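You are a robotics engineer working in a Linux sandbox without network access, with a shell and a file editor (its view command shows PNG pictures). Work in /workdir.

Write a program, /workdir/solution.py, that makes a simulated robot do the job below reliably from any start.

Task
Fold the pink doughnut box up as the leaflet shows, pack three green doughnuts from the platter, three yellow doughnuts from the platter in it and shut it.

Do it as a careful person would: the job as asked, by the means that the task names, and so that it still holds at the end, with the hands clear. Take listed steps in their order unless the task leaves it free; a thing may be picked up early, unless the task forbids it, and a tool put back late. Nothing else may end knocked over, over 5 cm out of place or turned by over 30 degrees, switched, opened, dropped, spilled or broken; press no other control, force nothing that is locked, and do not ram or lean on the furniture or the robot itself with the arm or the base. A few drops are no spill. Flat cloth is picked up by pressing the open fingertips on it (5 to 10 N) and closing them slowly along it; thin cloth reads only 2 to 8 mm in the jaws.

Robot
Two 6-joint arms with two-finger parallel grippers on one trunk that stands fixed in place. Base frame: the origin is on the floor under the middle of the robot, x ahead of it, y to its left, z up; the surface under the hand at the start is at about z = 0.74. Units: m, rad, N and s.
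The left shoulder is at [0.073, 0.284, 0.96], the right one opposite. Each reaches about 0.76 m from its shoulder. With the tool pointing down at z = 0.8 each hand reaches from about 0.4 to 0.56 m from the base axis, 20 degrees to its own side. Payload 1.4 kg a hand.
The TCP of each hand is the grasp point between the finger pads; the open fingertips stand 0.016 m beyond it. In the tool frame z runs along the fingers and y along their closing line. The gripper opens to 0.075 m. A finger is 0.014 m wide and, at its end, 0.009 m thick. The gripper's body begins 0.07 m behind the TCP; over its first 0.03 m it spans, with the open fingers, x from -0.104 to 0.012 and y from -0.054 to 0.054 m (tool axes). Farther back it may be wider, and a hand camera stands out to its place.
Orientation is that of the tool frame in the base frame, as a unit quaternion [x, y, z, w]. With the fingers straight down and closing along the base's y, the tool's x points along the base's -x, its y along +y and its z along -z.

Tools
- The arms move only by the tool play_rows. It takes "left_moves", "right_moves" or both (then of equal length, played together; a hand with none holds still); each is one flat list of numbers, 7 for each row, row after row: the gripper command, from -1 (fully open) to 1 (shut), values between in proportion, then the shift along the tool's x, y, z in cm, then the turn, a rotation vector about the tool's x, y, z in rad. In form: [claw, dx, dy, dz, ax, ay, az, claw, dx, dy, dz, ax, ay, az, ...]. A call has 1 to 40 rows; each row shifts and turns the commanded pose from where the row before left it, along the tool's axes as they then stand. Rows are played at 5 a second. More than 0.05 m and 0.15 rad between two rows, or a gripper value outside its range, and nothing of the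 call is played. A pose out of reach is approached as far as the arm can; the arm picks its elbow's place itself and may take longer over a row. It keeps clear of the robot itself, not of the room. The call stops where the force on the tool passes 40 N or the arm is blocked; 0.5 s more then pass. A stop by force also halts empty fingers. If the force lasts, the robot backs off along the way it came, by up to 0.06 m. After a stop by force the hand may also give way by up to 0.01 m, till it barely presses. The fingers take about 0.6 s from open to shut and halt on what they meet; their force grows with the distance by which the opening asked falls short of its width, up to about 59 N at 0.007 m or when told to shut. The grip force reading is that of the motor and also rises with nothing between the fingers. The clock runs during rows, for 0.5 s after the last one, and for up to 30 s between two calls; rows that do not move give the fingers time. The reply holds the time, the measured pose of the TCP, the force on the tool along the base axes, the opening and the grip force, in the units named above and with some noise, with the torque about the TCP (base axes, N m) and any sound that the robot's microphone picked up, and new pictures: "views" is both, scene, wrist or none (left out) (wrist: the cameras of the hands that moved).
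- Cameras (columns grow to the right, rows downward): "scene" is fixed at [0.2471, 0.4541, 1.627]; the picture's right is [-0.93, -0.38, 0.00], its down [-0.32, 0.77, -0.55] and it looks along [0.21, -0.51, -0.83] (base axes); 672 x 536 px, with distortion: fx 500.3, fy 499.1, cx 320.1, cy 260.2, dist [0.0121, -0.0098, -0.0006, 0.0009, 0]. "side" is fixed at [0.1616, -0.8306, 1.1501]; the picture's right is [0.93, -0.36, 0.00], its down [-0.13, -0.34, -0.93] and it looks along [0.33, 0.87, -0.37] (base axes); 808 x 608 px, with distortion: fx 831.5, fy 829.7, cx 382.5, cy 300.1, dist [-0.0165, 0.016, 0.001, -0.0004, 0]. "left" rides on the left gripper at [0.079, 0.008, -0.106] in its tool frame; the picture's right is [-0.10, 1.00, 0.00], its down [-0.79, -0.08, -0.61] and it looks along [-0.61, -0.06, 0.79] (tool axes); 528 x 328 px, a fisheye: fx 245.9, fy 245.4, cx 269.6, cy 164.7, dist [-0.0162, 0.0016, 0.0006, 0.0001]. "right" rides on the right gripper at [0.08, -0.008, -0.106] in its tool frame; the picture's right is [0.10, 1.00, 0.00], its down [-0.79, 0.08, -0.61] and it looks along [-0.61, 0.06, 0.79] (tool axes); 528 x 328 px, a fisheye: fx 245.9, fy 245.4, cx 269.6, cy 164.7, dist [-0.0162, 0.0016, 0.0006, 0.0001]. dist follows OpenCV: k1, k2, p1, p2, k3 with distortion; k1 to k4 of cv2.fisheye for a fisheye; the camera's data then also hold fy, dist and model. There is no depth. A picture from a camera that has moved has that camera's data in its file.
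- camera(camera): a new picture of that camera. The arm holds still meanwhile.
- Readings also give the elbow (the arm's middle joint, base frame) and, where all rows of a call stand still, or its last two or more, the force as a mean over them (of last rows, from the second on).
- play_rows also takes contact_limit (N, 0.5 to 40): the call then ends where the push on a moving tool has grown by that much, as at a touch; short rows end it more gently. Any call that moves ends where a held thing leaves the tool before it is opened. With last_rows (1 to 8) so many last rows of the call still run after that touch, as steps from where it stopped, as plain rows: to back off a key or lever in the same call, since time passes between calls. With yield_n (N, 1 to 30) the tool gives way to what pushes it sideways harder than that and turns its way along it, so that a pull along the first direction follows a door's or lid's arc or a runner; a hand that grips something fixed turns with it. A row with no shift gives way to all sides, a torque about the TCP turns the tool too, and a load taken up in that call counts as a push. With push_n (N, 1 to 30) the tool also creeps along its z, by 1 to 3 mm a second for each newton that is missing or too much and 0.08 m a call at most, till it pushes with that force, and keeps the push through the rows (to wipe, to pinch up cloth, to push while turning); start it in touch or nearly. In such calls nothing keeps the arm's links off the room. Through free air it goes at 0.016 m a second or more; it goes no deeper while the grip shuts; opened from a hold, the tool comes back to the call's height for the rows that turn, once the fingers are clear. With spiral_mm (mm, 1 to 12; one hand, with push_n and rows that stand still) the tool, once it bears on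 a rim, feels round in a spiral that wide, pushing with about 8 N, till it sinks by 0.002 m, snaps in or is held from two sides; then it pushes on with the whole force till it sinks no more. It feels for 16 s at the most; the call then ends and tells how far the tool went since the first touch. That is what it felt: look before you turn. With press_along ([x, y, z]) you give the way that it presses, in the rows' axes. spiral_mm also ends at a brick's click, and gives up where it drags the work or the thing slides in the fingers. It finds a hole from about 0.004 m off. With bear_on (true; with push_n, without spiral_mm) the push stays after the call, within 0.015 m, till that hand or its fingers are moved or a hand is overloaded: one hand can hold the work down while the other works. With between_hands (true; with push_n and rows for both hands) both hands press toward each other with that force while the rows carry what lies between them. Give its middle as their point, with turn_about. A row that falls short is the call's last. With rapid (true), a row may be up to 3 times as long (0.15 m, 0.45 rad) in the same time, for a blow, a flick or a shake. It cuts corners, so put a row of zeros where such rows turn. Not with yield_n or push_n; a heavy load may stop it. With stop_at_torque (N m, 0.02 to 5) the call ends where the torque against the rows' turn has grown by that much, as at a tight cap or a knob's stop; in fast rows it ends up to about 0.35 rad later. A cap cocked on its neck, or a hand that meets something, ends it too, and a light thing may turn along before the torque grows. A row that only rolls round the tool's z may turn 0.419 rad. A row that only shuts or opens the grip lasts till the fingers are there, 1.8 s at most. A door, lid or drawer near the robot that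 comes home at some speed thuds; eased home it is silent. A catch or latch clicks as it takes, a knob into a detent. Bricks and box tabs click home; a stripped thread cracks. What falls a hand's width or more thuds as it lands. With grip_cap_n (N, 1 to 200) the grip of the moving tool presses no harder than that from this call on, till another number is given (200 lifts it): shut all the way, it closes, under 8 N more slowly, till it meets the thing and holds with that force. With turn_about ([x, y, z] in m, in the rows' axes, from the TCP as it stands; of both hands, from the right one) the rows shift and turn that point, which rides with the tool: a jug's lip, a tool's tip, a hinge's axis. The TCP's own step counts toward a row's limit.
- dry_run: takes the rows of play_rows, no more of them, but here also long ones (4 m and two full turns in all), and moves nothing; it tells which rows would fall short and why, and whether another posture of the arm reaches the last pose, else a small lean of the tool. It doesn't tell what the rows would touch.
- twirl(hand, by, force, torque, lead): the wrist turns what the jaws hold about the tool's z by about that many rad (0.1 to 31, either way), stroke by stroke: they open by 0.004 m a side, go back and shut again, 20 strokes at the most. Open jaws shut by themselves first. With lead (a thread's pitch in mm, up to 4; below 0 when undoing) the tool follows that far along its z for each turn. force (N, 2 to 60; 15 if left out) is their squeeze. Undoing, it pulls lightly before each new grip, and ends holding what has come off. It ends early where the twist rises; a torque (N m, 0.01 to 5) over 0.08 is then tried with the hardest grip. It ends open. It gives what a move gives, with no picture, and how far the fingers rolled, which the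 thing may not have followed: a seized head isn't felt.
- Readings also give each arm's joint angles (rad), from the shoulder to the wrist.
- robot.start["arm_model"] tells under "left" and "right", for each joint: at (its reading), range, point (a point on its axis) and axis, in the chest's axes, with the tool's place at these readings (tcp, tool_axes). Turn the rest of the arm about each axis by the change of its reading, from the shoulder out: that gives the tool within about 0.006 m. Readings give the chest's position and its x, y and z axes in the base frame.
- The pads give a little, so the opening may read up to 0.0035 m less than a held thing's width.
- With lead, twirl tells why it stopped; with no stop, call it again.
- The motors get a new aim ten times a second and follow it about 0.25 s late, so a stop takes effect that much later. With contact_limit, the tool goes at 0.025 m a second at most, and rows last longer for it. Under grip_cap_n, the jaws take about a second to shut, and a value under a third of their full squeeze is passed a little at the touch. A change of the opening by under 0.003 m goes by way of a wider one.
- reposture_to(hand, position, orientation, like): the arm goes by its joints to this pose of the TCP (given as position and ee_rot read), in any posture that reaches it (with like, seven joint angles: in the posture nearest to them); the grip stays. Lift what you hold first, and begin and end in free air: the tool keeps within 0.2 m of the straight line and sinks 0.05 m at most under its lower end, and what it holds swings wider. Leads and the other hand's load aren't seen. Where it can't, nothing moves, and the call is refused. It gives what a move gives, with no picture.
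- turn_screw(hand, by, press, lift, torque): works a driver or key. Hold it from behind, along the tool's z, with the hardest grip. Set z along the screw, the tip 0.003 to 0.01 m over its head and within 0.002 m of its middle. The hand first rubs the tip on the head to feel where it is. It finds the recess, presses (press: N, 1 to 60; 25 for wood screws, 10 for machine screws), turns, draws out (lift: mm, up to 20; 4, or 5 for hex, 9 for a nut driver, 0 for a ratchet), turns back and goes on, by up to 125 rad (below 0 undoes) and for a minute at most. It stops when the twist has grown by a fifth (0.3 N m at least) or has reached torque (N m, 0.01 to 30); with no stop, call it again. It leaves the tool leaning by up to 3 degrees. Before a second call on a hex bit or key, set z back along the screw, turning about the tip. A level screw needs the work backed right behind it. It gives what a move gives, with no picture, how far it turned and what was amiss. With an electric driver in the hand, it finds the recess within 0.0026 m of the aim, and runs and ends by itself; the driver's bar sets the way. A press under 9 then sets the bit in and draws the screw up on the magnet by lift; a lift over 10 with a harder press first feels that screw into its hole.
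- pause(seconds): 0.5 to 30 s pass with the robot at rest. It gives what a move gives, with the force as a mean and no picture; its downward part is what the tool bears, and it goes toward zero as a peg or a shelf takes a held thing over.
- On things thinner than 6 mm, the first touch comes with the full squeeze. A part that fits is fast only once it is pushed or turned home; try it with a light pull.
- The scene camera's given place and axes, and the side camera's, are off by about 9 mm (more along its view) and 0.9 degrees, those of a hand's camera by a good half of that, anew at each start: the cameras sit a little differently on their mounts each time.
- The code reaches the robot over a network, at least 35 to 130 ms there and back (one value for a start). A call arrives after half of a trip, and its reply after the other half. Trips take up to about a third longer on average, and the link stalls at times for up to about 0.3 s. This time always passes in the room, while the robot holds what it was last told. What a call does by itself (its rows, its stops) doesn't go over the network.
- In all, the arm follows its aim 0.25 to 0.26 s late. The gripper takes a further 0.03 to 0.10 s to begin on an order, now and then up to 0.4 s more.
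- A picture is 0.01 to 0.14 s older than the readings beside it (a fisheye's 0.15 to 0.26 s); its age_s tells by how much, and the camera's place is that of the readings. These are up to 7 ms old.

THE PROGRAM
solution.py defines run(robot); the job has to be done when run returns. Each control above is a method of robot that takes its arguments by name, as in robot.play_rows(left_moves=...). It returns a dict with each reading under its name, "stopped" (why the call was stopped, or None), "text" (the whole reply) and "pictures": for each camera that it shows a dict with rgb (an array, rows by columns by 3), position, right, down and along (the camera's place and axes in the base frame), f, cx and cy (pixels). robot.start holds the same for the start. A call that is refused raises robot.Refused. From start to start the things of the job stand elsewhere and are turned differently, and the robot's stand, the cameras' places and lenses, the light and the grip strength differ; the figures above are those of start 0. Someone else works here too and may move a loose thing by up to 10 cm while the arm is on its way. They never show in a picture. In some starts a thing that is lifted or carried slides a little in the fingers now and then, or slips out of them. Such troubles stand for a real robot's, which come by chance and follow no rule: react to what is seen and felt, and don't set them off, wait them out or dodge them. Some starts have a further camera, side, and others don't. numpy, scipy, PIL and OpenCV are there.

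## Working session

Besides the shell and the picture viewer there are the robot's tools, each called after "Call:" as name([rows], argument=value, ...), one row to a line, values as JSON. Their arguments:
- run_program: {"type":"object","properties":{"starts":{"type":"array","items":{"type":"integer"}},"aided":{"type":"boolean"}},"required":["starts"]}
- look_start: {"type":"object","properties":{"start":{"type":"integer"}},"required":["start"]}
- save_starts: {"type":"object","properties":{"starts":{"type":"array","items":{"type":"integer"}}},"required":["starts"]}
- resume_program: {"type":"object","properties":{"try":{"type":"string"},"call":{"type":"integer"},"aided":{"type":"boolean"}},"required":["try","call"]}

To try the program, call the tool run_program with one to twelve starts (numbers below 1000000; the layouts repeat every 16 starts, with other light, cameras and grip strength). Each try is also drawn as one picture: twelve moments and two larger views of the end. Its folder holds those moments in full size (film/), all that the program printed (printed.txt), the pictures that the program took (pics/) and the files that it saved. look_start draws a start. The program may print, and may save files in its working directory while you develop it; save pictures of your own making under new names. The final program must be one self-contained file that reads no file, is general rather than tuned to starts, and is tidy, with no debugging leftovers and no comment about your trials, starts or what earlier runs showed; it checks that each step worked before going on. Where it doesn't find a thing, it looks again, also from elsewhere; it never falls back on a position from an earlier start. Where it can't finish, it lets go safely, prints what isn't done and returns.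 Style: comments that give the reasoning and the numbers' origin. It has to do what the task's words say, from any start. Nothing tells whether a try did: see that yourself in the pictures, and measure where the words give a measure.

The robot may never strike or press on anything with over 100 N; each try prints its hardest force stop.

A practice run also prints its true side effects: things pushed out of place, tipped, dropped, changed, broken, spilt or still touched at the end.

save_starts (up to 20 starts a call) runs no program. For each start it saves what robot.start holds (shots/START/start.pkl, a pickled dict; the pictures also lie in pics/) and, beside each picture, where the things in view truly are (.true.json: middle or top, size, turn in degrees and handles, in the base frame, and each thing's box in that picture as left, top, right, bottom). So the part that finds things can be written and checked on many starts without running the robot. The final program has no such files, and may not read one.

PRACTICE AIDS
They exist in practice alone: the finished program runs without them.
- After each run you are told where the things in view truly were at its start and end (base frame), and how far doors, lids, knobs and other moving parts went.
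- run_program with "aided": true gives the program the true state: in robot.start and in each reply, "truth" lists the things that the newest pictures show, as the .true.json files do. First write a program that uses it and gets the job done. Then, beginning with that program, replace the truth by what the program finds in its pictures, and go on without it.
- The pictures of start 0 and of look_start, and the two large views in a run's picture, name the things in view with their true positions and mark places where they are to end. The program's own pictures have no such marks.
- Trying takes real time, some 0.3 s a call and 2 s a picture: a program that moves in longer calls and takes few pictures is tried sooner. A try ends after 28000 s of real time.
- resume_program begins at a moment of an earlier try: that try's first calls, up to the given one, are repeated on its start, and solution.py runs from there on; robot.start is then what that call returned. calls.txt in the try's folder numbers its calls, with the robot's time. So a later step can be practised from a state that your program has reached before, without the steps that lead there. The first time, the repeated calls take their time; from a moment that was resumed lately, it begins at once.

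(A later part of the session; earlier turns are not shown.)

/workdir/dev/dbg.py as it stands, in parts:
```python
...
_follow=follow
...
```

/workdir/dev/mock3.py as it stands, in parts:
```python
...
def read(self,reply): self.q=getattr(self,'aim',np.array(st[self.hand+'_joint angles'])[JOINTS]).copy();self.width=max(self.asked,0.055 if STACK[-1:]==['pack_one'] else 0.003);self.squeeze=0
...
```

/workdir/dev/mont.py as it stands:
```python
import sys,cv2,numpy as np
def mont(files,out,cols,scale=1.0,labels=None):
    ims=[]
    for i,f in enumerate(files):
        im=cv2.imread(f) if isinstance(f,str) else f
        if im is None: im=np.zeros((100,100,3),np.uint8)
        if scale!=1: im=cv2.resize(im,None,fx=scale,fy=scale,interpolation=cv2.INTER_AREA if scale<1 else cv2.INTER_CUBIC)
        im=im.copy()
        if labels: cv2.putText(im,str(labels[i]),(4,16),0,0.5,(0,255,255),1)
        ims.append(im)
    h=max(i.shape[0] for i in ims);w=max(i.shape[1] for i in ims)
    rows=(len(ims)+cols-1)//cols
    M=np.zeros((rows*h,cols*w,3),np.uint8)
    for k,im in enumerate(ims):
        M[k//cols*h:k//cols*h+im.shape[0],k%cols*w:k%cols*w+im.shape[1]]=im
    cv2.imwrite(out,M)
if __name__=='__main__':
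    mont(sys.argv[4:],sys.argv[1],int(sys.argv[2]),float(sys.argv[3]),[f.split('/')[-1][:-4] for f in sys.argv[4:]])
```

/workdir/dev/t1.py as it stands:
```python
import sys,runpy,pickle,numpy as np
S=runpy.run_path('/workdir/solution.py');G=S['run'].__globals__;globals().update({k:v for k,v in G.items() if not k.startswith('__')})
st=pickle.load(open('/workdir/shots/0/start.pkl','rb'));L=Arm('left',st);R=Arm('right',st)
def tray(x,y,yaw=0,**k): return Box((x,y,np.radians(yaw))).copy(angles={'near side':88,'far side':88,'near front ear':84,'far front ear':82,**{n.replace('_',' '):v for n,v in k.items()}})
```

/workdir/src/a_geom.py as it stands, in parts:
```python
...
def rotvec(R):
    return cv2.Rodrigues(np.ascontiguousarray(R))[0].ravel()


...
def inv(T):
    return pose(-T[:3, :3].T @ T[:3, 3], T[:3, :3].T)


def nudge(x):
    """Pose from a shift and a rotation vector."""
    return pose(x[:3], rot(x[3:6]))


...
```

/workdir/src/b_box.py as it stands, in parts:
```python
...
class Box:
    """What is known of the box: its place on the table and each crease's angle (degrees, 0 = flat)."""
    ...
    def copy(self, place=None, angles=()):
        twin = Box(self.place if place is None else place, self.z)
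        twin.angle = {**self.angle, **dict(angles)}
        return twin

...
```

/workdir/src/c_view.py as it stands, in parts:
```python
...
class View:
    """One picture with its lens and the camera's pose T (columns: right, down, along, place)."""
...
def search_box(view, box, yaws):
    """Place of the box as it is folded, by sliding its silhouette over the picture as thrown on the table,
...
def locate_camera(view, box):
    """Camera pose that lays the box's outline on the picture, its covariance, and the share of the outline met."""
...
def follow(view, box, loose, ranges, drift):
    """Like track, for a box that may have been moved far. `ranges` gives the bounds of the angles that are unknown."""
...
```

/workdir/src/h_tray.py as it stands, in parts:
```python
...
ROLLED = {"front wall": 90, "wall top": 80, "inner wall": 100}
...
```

View /tmp/m.png

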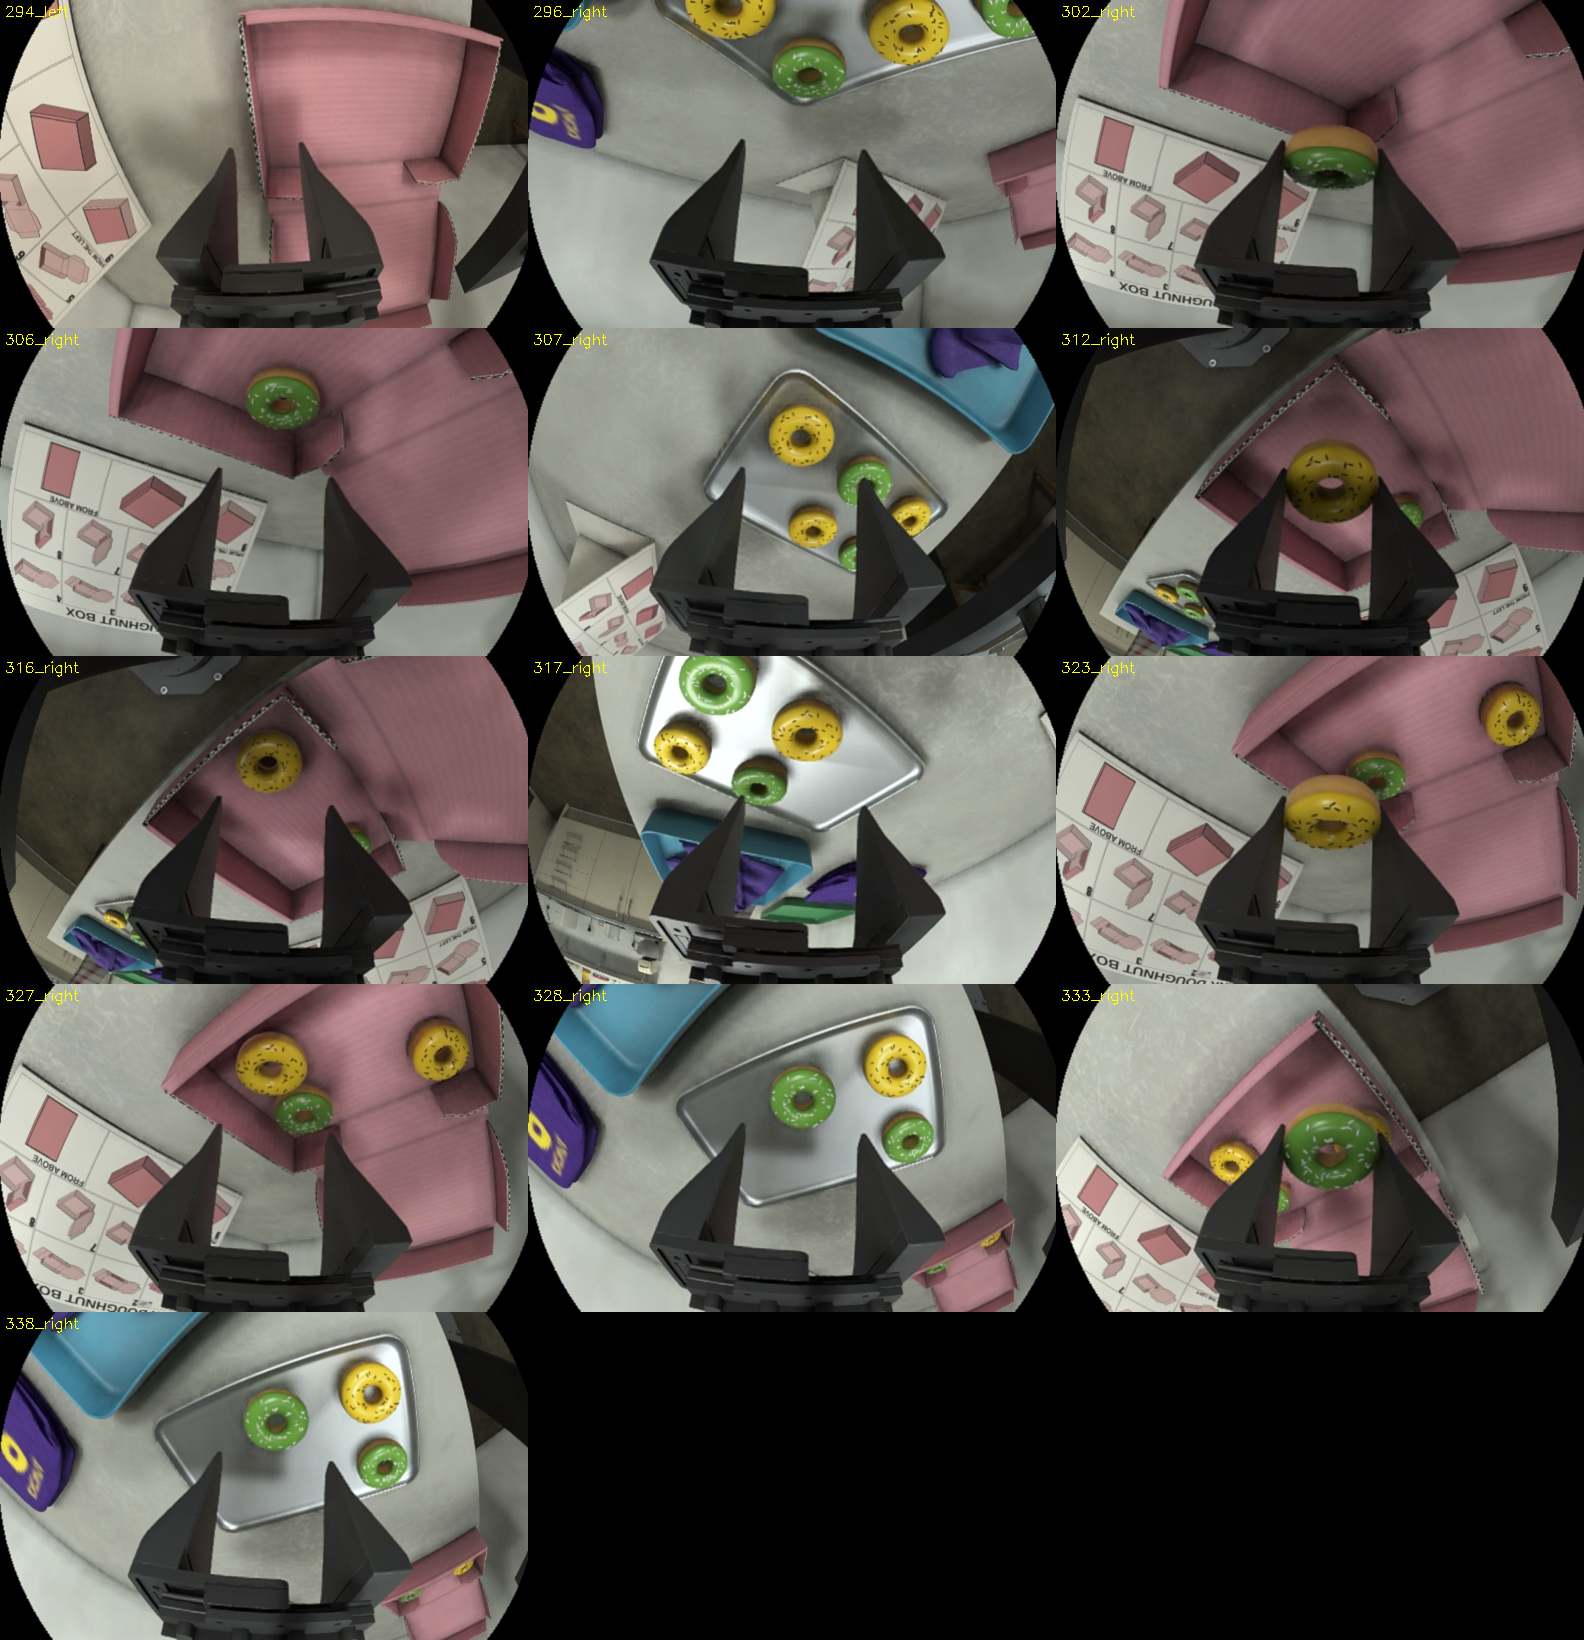

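```bash
cd /workdir; cat dev/lk.py; cat > /tmp/r1.py <<'E'
exec(open('/workdir/dev/t1.py').read())
import json,cv2
def load(f):
    d=json.load(open(f+'.json'));d['rgb']=cv2.imread(f+'.png')[...,::-1].copy();return View(d)
held={**ROLLED, **dict.fromkeys(["near side", "far side", "near front ear", "far front ear"], 90)}
ang={**held,'near back ear':80,'far back ear':84,'near wing':85,'far wing':85,'lid flap':74,'back wall':40}
box=Box((0.42,0.099,0.02)).copy(angles=ang)
loose={name: 8 if "ear" in name else 4 for name, a in box.angle.items() if abs(a) > 3 and name not in held}
for n in (302,312,323,333):
    v=load(f'/workdir/runs/095_start1008/pics/{n}_right')
    T,d,sh=locate_camera(v,box);print(n,sh,(inv(v.T)@T)[:3,3],rotvec((inv(v.T)@T)[:3,:3]))
    v.T=T
    rng=np.random.default_rng(0)
    for k in range(5):
        b=box.copy(box.place+rng.normal(size=3)*(0.004,0.004,0.02))
        r=_follow(v,b,loose,{},0.015);print('   ',r[0].place-box.place,round(r[1],2))
E
python3 /tmp/r1.py
```

```text
"""overlay of the model on saved look pictures: lk.py file..."""
import sys,pickle,cv2,numpy as np,glob
sys.path.insert(0,'dev')
from mont import mont
exec(''.join(open(f).read() for f in sorted(glob.glob('src/[a-y]_*.py'))))
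np.set_printoptions(precision=3,suppress=True,linewidth=170)
def load(f):
    d=pickle.load(open(f,'rb'));rgb=cv2.imdecode(d['pic']['rgb'],1);v=View(dict(d['pic'],rgb=rgb));v.T=d['T']
    b=Box(d['place'],d['z']);b.angle=dict(d['angle']);return d,v,b
def draw(v,b):
    im=cv2.resize(v.rgb[...,::-1].copy(),None,fx=1.5,fy=1.5);o=Outline(v,v.T,b,3)
    for u in v.project(b.edge_points()): cv2.circle(im,tuple(int(x*1.5+.25) for x in u),1,(255,128,0),-1)
    for u in o.uv: cv2.circle(im,tuple(int(x*1.5+.25) for x in u),1,(0,255,0),-1)
    return im
if __name__=='__main__':
    ims=[]
    for f in sys.argv[1:]:
        d,v,b=load(f);n,sh,db=follow(v,b,d['loose'],d['ranges'],d['drift']);print(f,round(sh,2),n.place,d['truth'].get('box'),d['bias'],{k:(round(n.angle[k]),d['truth'].get(k)) for k in {**d['loose'],**d['ranges']}},db.get('lid'))
        ims.append(draw(v,n))
    mont(ims,'/tmp/m.png',2,1.0,[f[5:] for f in sys.argv[1:]])
302 0.6704545454545454 [-0.013 -0.007  0.002] [-0.016  0.053 -0.046]
    [-0.     0.    -0.005] 0.67
    [-0.     0.    -0.005] 0.67
    [-0.     0.002 -0.006] 0.67
    [-0.     0.    -0.005] 0.67
    [-0.     0.    -0.005] 0.67
312 0.6149425287356322 [-0.008 -0.002  0.001] [ 0.007  0.036 -0.023]
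    [ 0.     0.001 -0.004] 0.79
    [ 0.     0.001 -0.004] 0.8
    [ 0.     0.001 -0.004] 0.8
    [ 0.     0.001 -0.004] 0.8
    [ 0.     0.001 -0.004] 0.8
323 0.6521739130434783 [-0.017 -0.009  0.001] [-0.032  0.038 -0.034]
    [-0.    -0.     0.003] 0.7
    [-0.    -0.     0.003] 0.7
    [-0.    -0.     0.003] 0.7
    [-0.    -0.     0.003] 0.7
    [-0.    -0.     0.004] 0.7
333 0.7206703910614525 [-0.    -0.007  0.008] [-0.013  0.01  -0.063]
    [-0.     0.     0.002] 0.7
    [-0.    -0.     0.001] 0.7
    [-0.     0.     0.002] 0.7
    [-0.     0.     0.002] 0.7
    [-0.     0.     0.002] 0.7
```

```bash
cd /workdir; cat > /tmp/r2.py <<'E'
exec(open('/tmp/r1.py').read().split('for n in (302')[0])
v=load(f'/workdir/runs/095_start1008/pics/333_right')
T,d,sh=locate_camera(v,box)
rng=np.random.default_rng(0)
for k in range(16):
    v.T=T@nudge(rng.normal(size=6)*([0.003]*3+[0.008]*3))
    b=box.copy(box.place+rng.normal(size=3)*(0.006,0.006,0.02),{'back wall':40+rng.normal()*3,'near back ear':78+rng.normal()*4})
    r=_follow(v,b,loose,{},0.015);print('   ',r[0].place-box.place,round(r[1],2))
pl,sc=search_box(v,box,box.place[2]+np.radians(np.arange(-48,49,4)));print(pl,sc)
E
python3 /tmp/r2.py; grep -h "look" runs/09[346]*/log.txt | awk '{print $3}' | sort -n | awk '{a[int($1*20)]++} END{for(k in a) print k/20,a[k]}' | sort -n; ls runs | wc -l; du -sh runs; ls runs/*/look*.pkl | wc -l
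```

```text
    [ 0.001 -0.    -0.005] 0.7
    [-0.002 -0.004  0.002] 0.69
    [0.004 0.    0.001] 0.75
    [ 0.     0.002 -0.002] 0.71
    [-0.003  0.002  0.002] 0.69
    [0.002 0.003 0.001] 0.69
    [ 0.     0.008 -0.   ] 0.68
    [ 0.001  0.004 -0.002] 0.71
    [ 0.003 -0.001  0.002] 0.77
    [ 0.007 -0.002 -0.011] 0.7
    [ 0.001 -0.     0.009] 0.7
    [-0.002 -0.001  0.004] 0.7
    [-0.001  0.004  0.002] 0.68
    [0.    0.003 0.007] 0.64
    [-0.001 -0.004  0.008] 0.8
    [-0.003 -0.003 -0.003] 0.75
[0.415 0.095 0.02 ] 0.36506789922714233
0.2 1
0.4 1
0.45 4
0.5 15
0.55 41
0.6 43
0.65 42
0.7 47
0.75 84
0.8 118
0.85 95
0.9 76
0.95 56
1 6
220
5.0G	runs
6204
```

```bash
cd /workdir; nproc; free -g; ls runs/09[0-6]*/look*.pkl | wc -l; grep -l OVERRIDE runs/09*/log.txt | wc -l; grep -h " off" runs/09[0-6]*/log.txt | awk '{for(i=1;i<=NF;i++) if($i ~ /^off/){s=$i; gsub(/off\[|\]/,"",s); split(s,a,","); if(a[1]*a[1]+a[2]*a[2]>200 || a[3]*a[3]>2500) print}}' | head -40
```

```text
2
               total        used        free      shared  buff/cache   available
Mem:               3           0           3           0           0           3
Swap:              0           0           0
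3328
0
    look 241 0.46 off[-8,37,19]
    look 242 0.72 off[-27,180,-12] nw74/85
    look 246 0.28 off[-27,166,1] bw39/26 nw74/85
    look 247 0.10 off[-49,172,-41] bw39/26 nw74/85
    look 248 0.00 off[-27,180,-12] bw39/26 nw74/85
    look 249 0.26 off[7,-33,13] bw43/26 nw74/85
    look 250 0.14 off[-41,172,-60] bw39/26 nw74/85
    look 321 0.42 off[4,26,-3] bw90/46 lid46/21 nbe78/86 dlid=3
    look 296 0.86 off[-7,14,-20] lid81/92 lf75/88
    look 330 0.85 off[-7,13,-18] lid83/94 lf75/86
    look 31 0.00 off[292,37,2559] dns=8
    look 33 0.00 off[292,37,2559] dns=8
    look 34 0.00 off[292,37,2559] dns=8
    look 35 0.15 off[533,-293,1759] dns=8
    look 36 0.17 off[507,-407,1917] dns=8
    look 183 0.92 off[13,6,-1]
    look 314 0.43 off[0,22,28] bw90/37 lid73/30 lf88/75 dlid=3
    look 224 0.22 off[11,14,54]
    look 225 0.52 off[10,23,8]
```

```bash
cd /workdir; cat > dev/evalpack.py <<'E'
"""follow() on the saved looks taken while packing: share and error against the truth"""
import sys,glob,pickle,numpy as np,time
sys.path.insert(0,'dev')
from lk import *
fs=[]
for f in sorted(glob.glob('runs/09[0-6]*/look*.pkl')):
    if int(f[-7:-4])<200: continue
    d=pickle.load(open(f,'rb'))
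    if d['hand']=='right' and 0.04<d['width']<0.065 and 30<d['angle']['back wall']<60 and 'box' in d['truth']: fs.append(f)
part=int(sys.argv[1]);fs=fs[part::2];rng=np.random.default_rng(part);out=[]
for f in fs:
    d,v,b=load(f);true=d['truth']['box']+d['bias']
    b=b.copy(b.place+rng.normal(size=3)*(0.005,0.005,0.03),{n:b.angle[n]+rng.normal()*3 for n in d['loose']})
    n,sh,_=follow(v,b,d['loose'],d['ranges'],d['drift']);e=n.place-true;out.append((sh,np.hypot(*e[:2]),abs(e[2])))
    if sh<0.5 or np.hypot(*e[:2])>0.014 or abs(e[2])>0.06: print(f,round(sh,2),e)
out=np.array(out);print(len(out),'share',np.percentile(out[:,0],[0,5,25,50,75]),'err',np.percentile(out[:,1],[50,90,100]),np.percentile(out[:,2],[50,90,100]))
E
export OMP_NUM_THREADS=1 OPENBLAS_NUM_THREADS=1; time (python3 dev/evalpack.py 0 & python3 dev/evalpack.py 1; wait)
```

```text
runs/090_start192/look263.pkl 0.36 [ 0.004  0.002 -0.01 ]
runs/090_start208/look283.pkl 0.48 [-0.005  0.001 -0.009]
runs/091_start177/look293.pkl 0.4 [-0.001  0.006  0.007]
runs/093_start181/look274.pkl 0.39 [ 0.001  0.005 -0.001]
runs/094_start258/look225.pkl 0.51 [0.01  0.023 0.008]
runs/094_start272/look247.pkl 0.31 [ 0.007  0.004 -0.023]
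runs/094_start273/look331.pkl 0.42 [-0.001  0.003 -0.   ]
runs/096_start1001/look261.pkl 0.46 [-0.003  0.005 -0.005]
109 share [0.315 0.466 0.622 0.674 0.738] err [0.004 0.007 0.025] [0.007 0.018 0.026]
runs/090_start168/look241.pkl 0.44 [-0.009  0.049  0.021]
runs/091_start240/look223.pkl 0.4 [ 0.002  0.003 -0.015]
runs/093_start224/look265.pkl 0.5 [ 0.     0.004 -0.003]
runs/094_start258/look224.pkl 0.26 [-0.016  0.005 -0.063]
110 share [0.262 0.53  0.637 0.68  0.74 ] err [0.004 0.006 0.05 ] [0.006 0.017 0.063]
real	2m1.117s
user	3m55.446s
sys	0m0.720s
```

```bash
cd /workdir; python3 dev/lk.py runs/090_start192/look263.pkl runs/094_start272/look247.pkl runs/090_start168/look241.pkl runs/094_start258/look224.pkl runs/093_start181/look274.pkl runs/096_start1008/look274.pkl
```

```text
runs/090_start192/look263.pkl 0.65 [0.419 0.094 0.018] [0.408 0.101 0.017] [ 0.009 -0.009 -0.011] {'back wall': (44, 38.7), 'lid flap': (76, None), 'far wing': (80, 80.7), 'far back ear': (79, 85.5), 'near wing': (89, None), 'near back ear': (73, None)} None
runs/094_start272/look247.pkl 0.59 [0.421 0.097 0.014] [0.409 0.102 0.017] [ 0.007 -0.008 -0.01 ] {'back wall': (41, 40.4), 'lid flap': (71, None), 'far wing': (85, 85.6), 'far back ear': (82, 86.0), 'near wing': (84, None), 'near back ear': (75, None)} None
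runs/090_start168/look241.pkl 0.46 [0.325 0.344 0.161] [0.341 0.308 0.14 ] [-0.008 -0.001  0.003] {'back wall': (42, None), 'lid flap': (78, 75.6), 'far wing': (86, None), 'far back ear': (82, None), 'near wing': (86, None), 'near back ear': (82, None)} None
runs/094_start258/look224.pkl 0.22 [0.381 0.161 0.045] [ 0.373  0.135 -0.052] [-0.003  0.012  0.044] {'back wall': (38, 41.6), 'lid flap': (76, None), 'far wing': (89, 86.1), 'far back ear': (84, 85.2), 'near wing': (82, None), 'near back ear': (86, None)} None
runs/093_start181/look274.pkl 0.59 [0.374 0.151 0.018] [0.383 0.147 0.017] [-0.01  -0.     0.002] {'back wall': (40, 36.3), 'lid flap': (76, None), 'far wing': (86, None), 'far back ear': (86, 84.0), 'near wing': (86, None), 'near back ear': (83, 84.5)} None
runs/096_start1008/look274.pkl 0.52 [0.431 0.111 0.025] [0.423 0.115 0.035] [ 0.008 -0.008 -0.011] {'back wall': (37, 37.3), 'lid flap': (74, None), 'far wing': (84, None), 'far back ear': (82, None), 'near wing': (85, None), 'near back ear': (74, 85.1)} None
```

View /tmp/m.png

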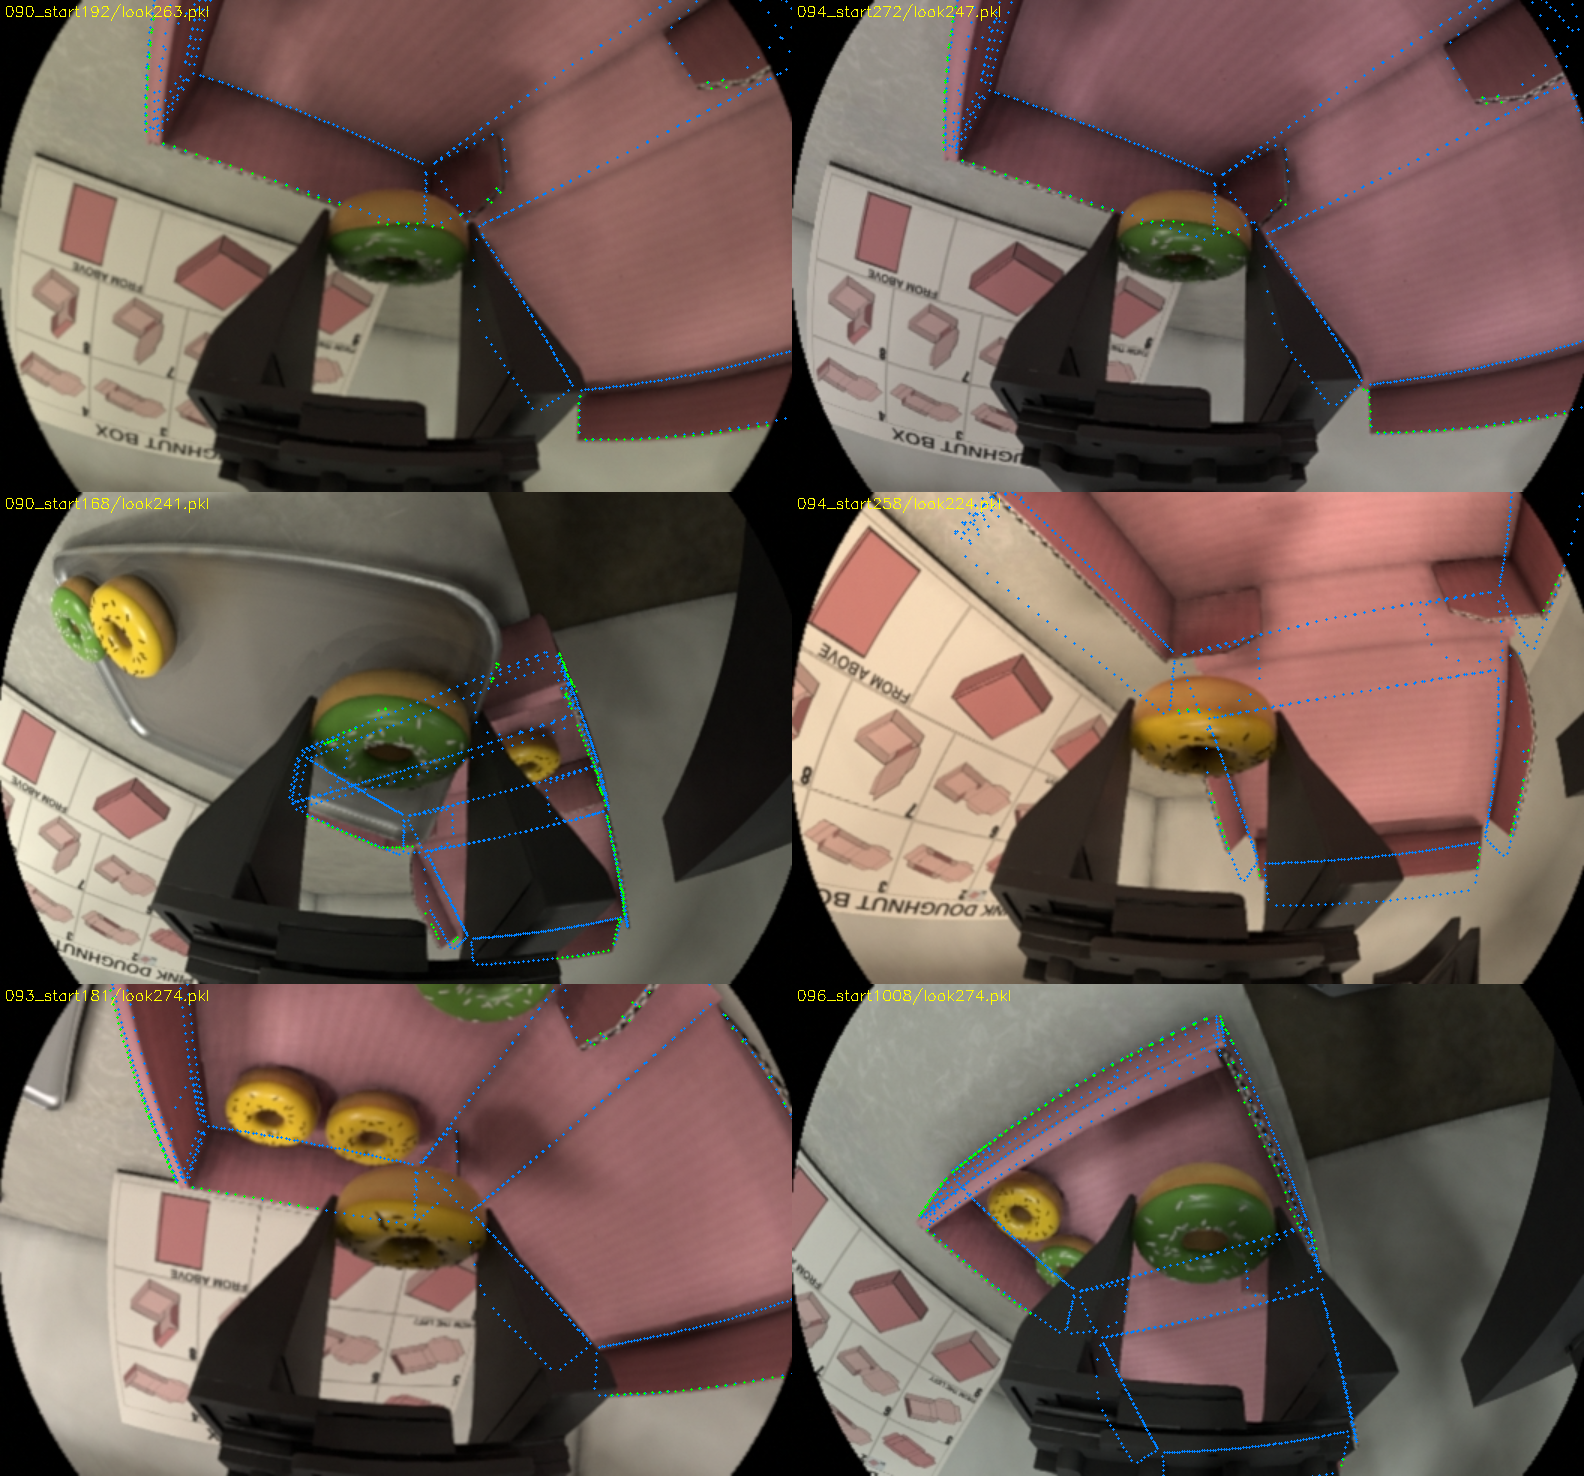

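```bash
cd /workdir; P=runs/095_start1001/pics; ls $P | grep right.png | tr '\n' ' '; python3 dev/mont.py /tmp/m.png 4 0.75 $(ls $P/*right.png | tail -28)
```

```text
000_right.png 014_right.png 015_right.png 017_right.png 019_right.png 022_right.png 118_right.png 143_right.png 183_right.png 193_right.png 282_right.png 294_right.png 335_right.png 340_right.png 344_right.png 345_right.png 350_right.png 354_right.png 355_right.png 361_right.png 365_right.png 366_right.png 371_right.png 375_right.png 376_right.png 382_right.png 386_right.png 387_right.png 
```

View /tmp/m.png

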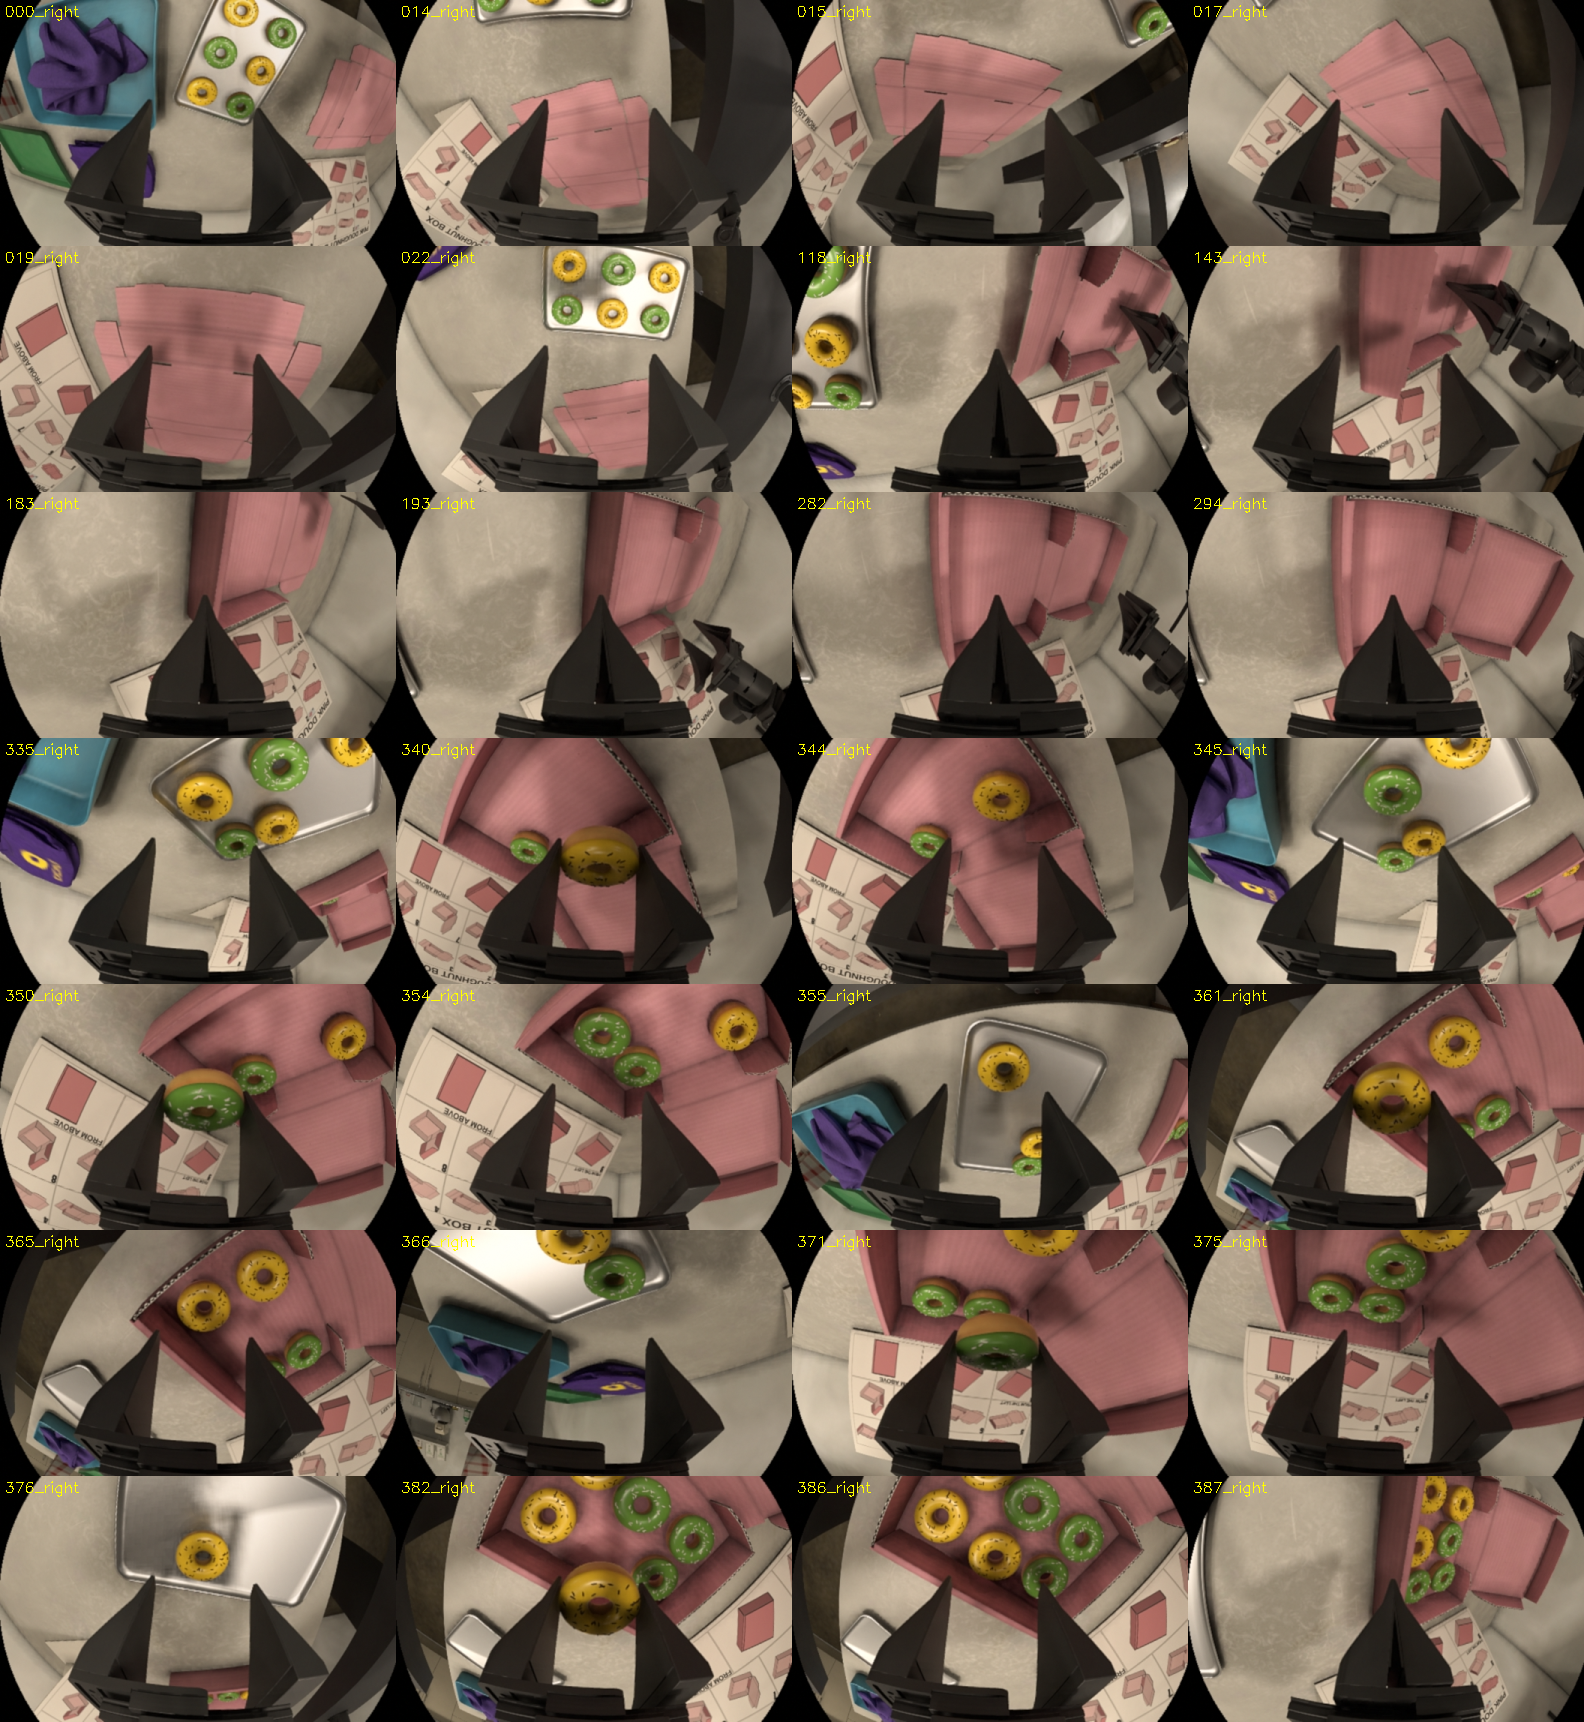

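```bash
cd /workdir; P=runs/095_start1001/pics; ls $P | grep left.png | tail -22| tr '\n' ' '; python3 dev/mont.py /tmp/m.png 4 0.75 $(ls $P/*left.png | tail -16)
```

```text
269_left.png 270_left.png 275_left.png 276_left.png 280_left.png 283_left.png 287_left.png 293_left.png 296_left.png 300_left.png 302_left.png 307_left.png 310_left.png 311_left.png 314_left.png 316_left.png 320_left.png 322_left.png 328_left.png 332_left.png 402_left.png 406_left.png 
```

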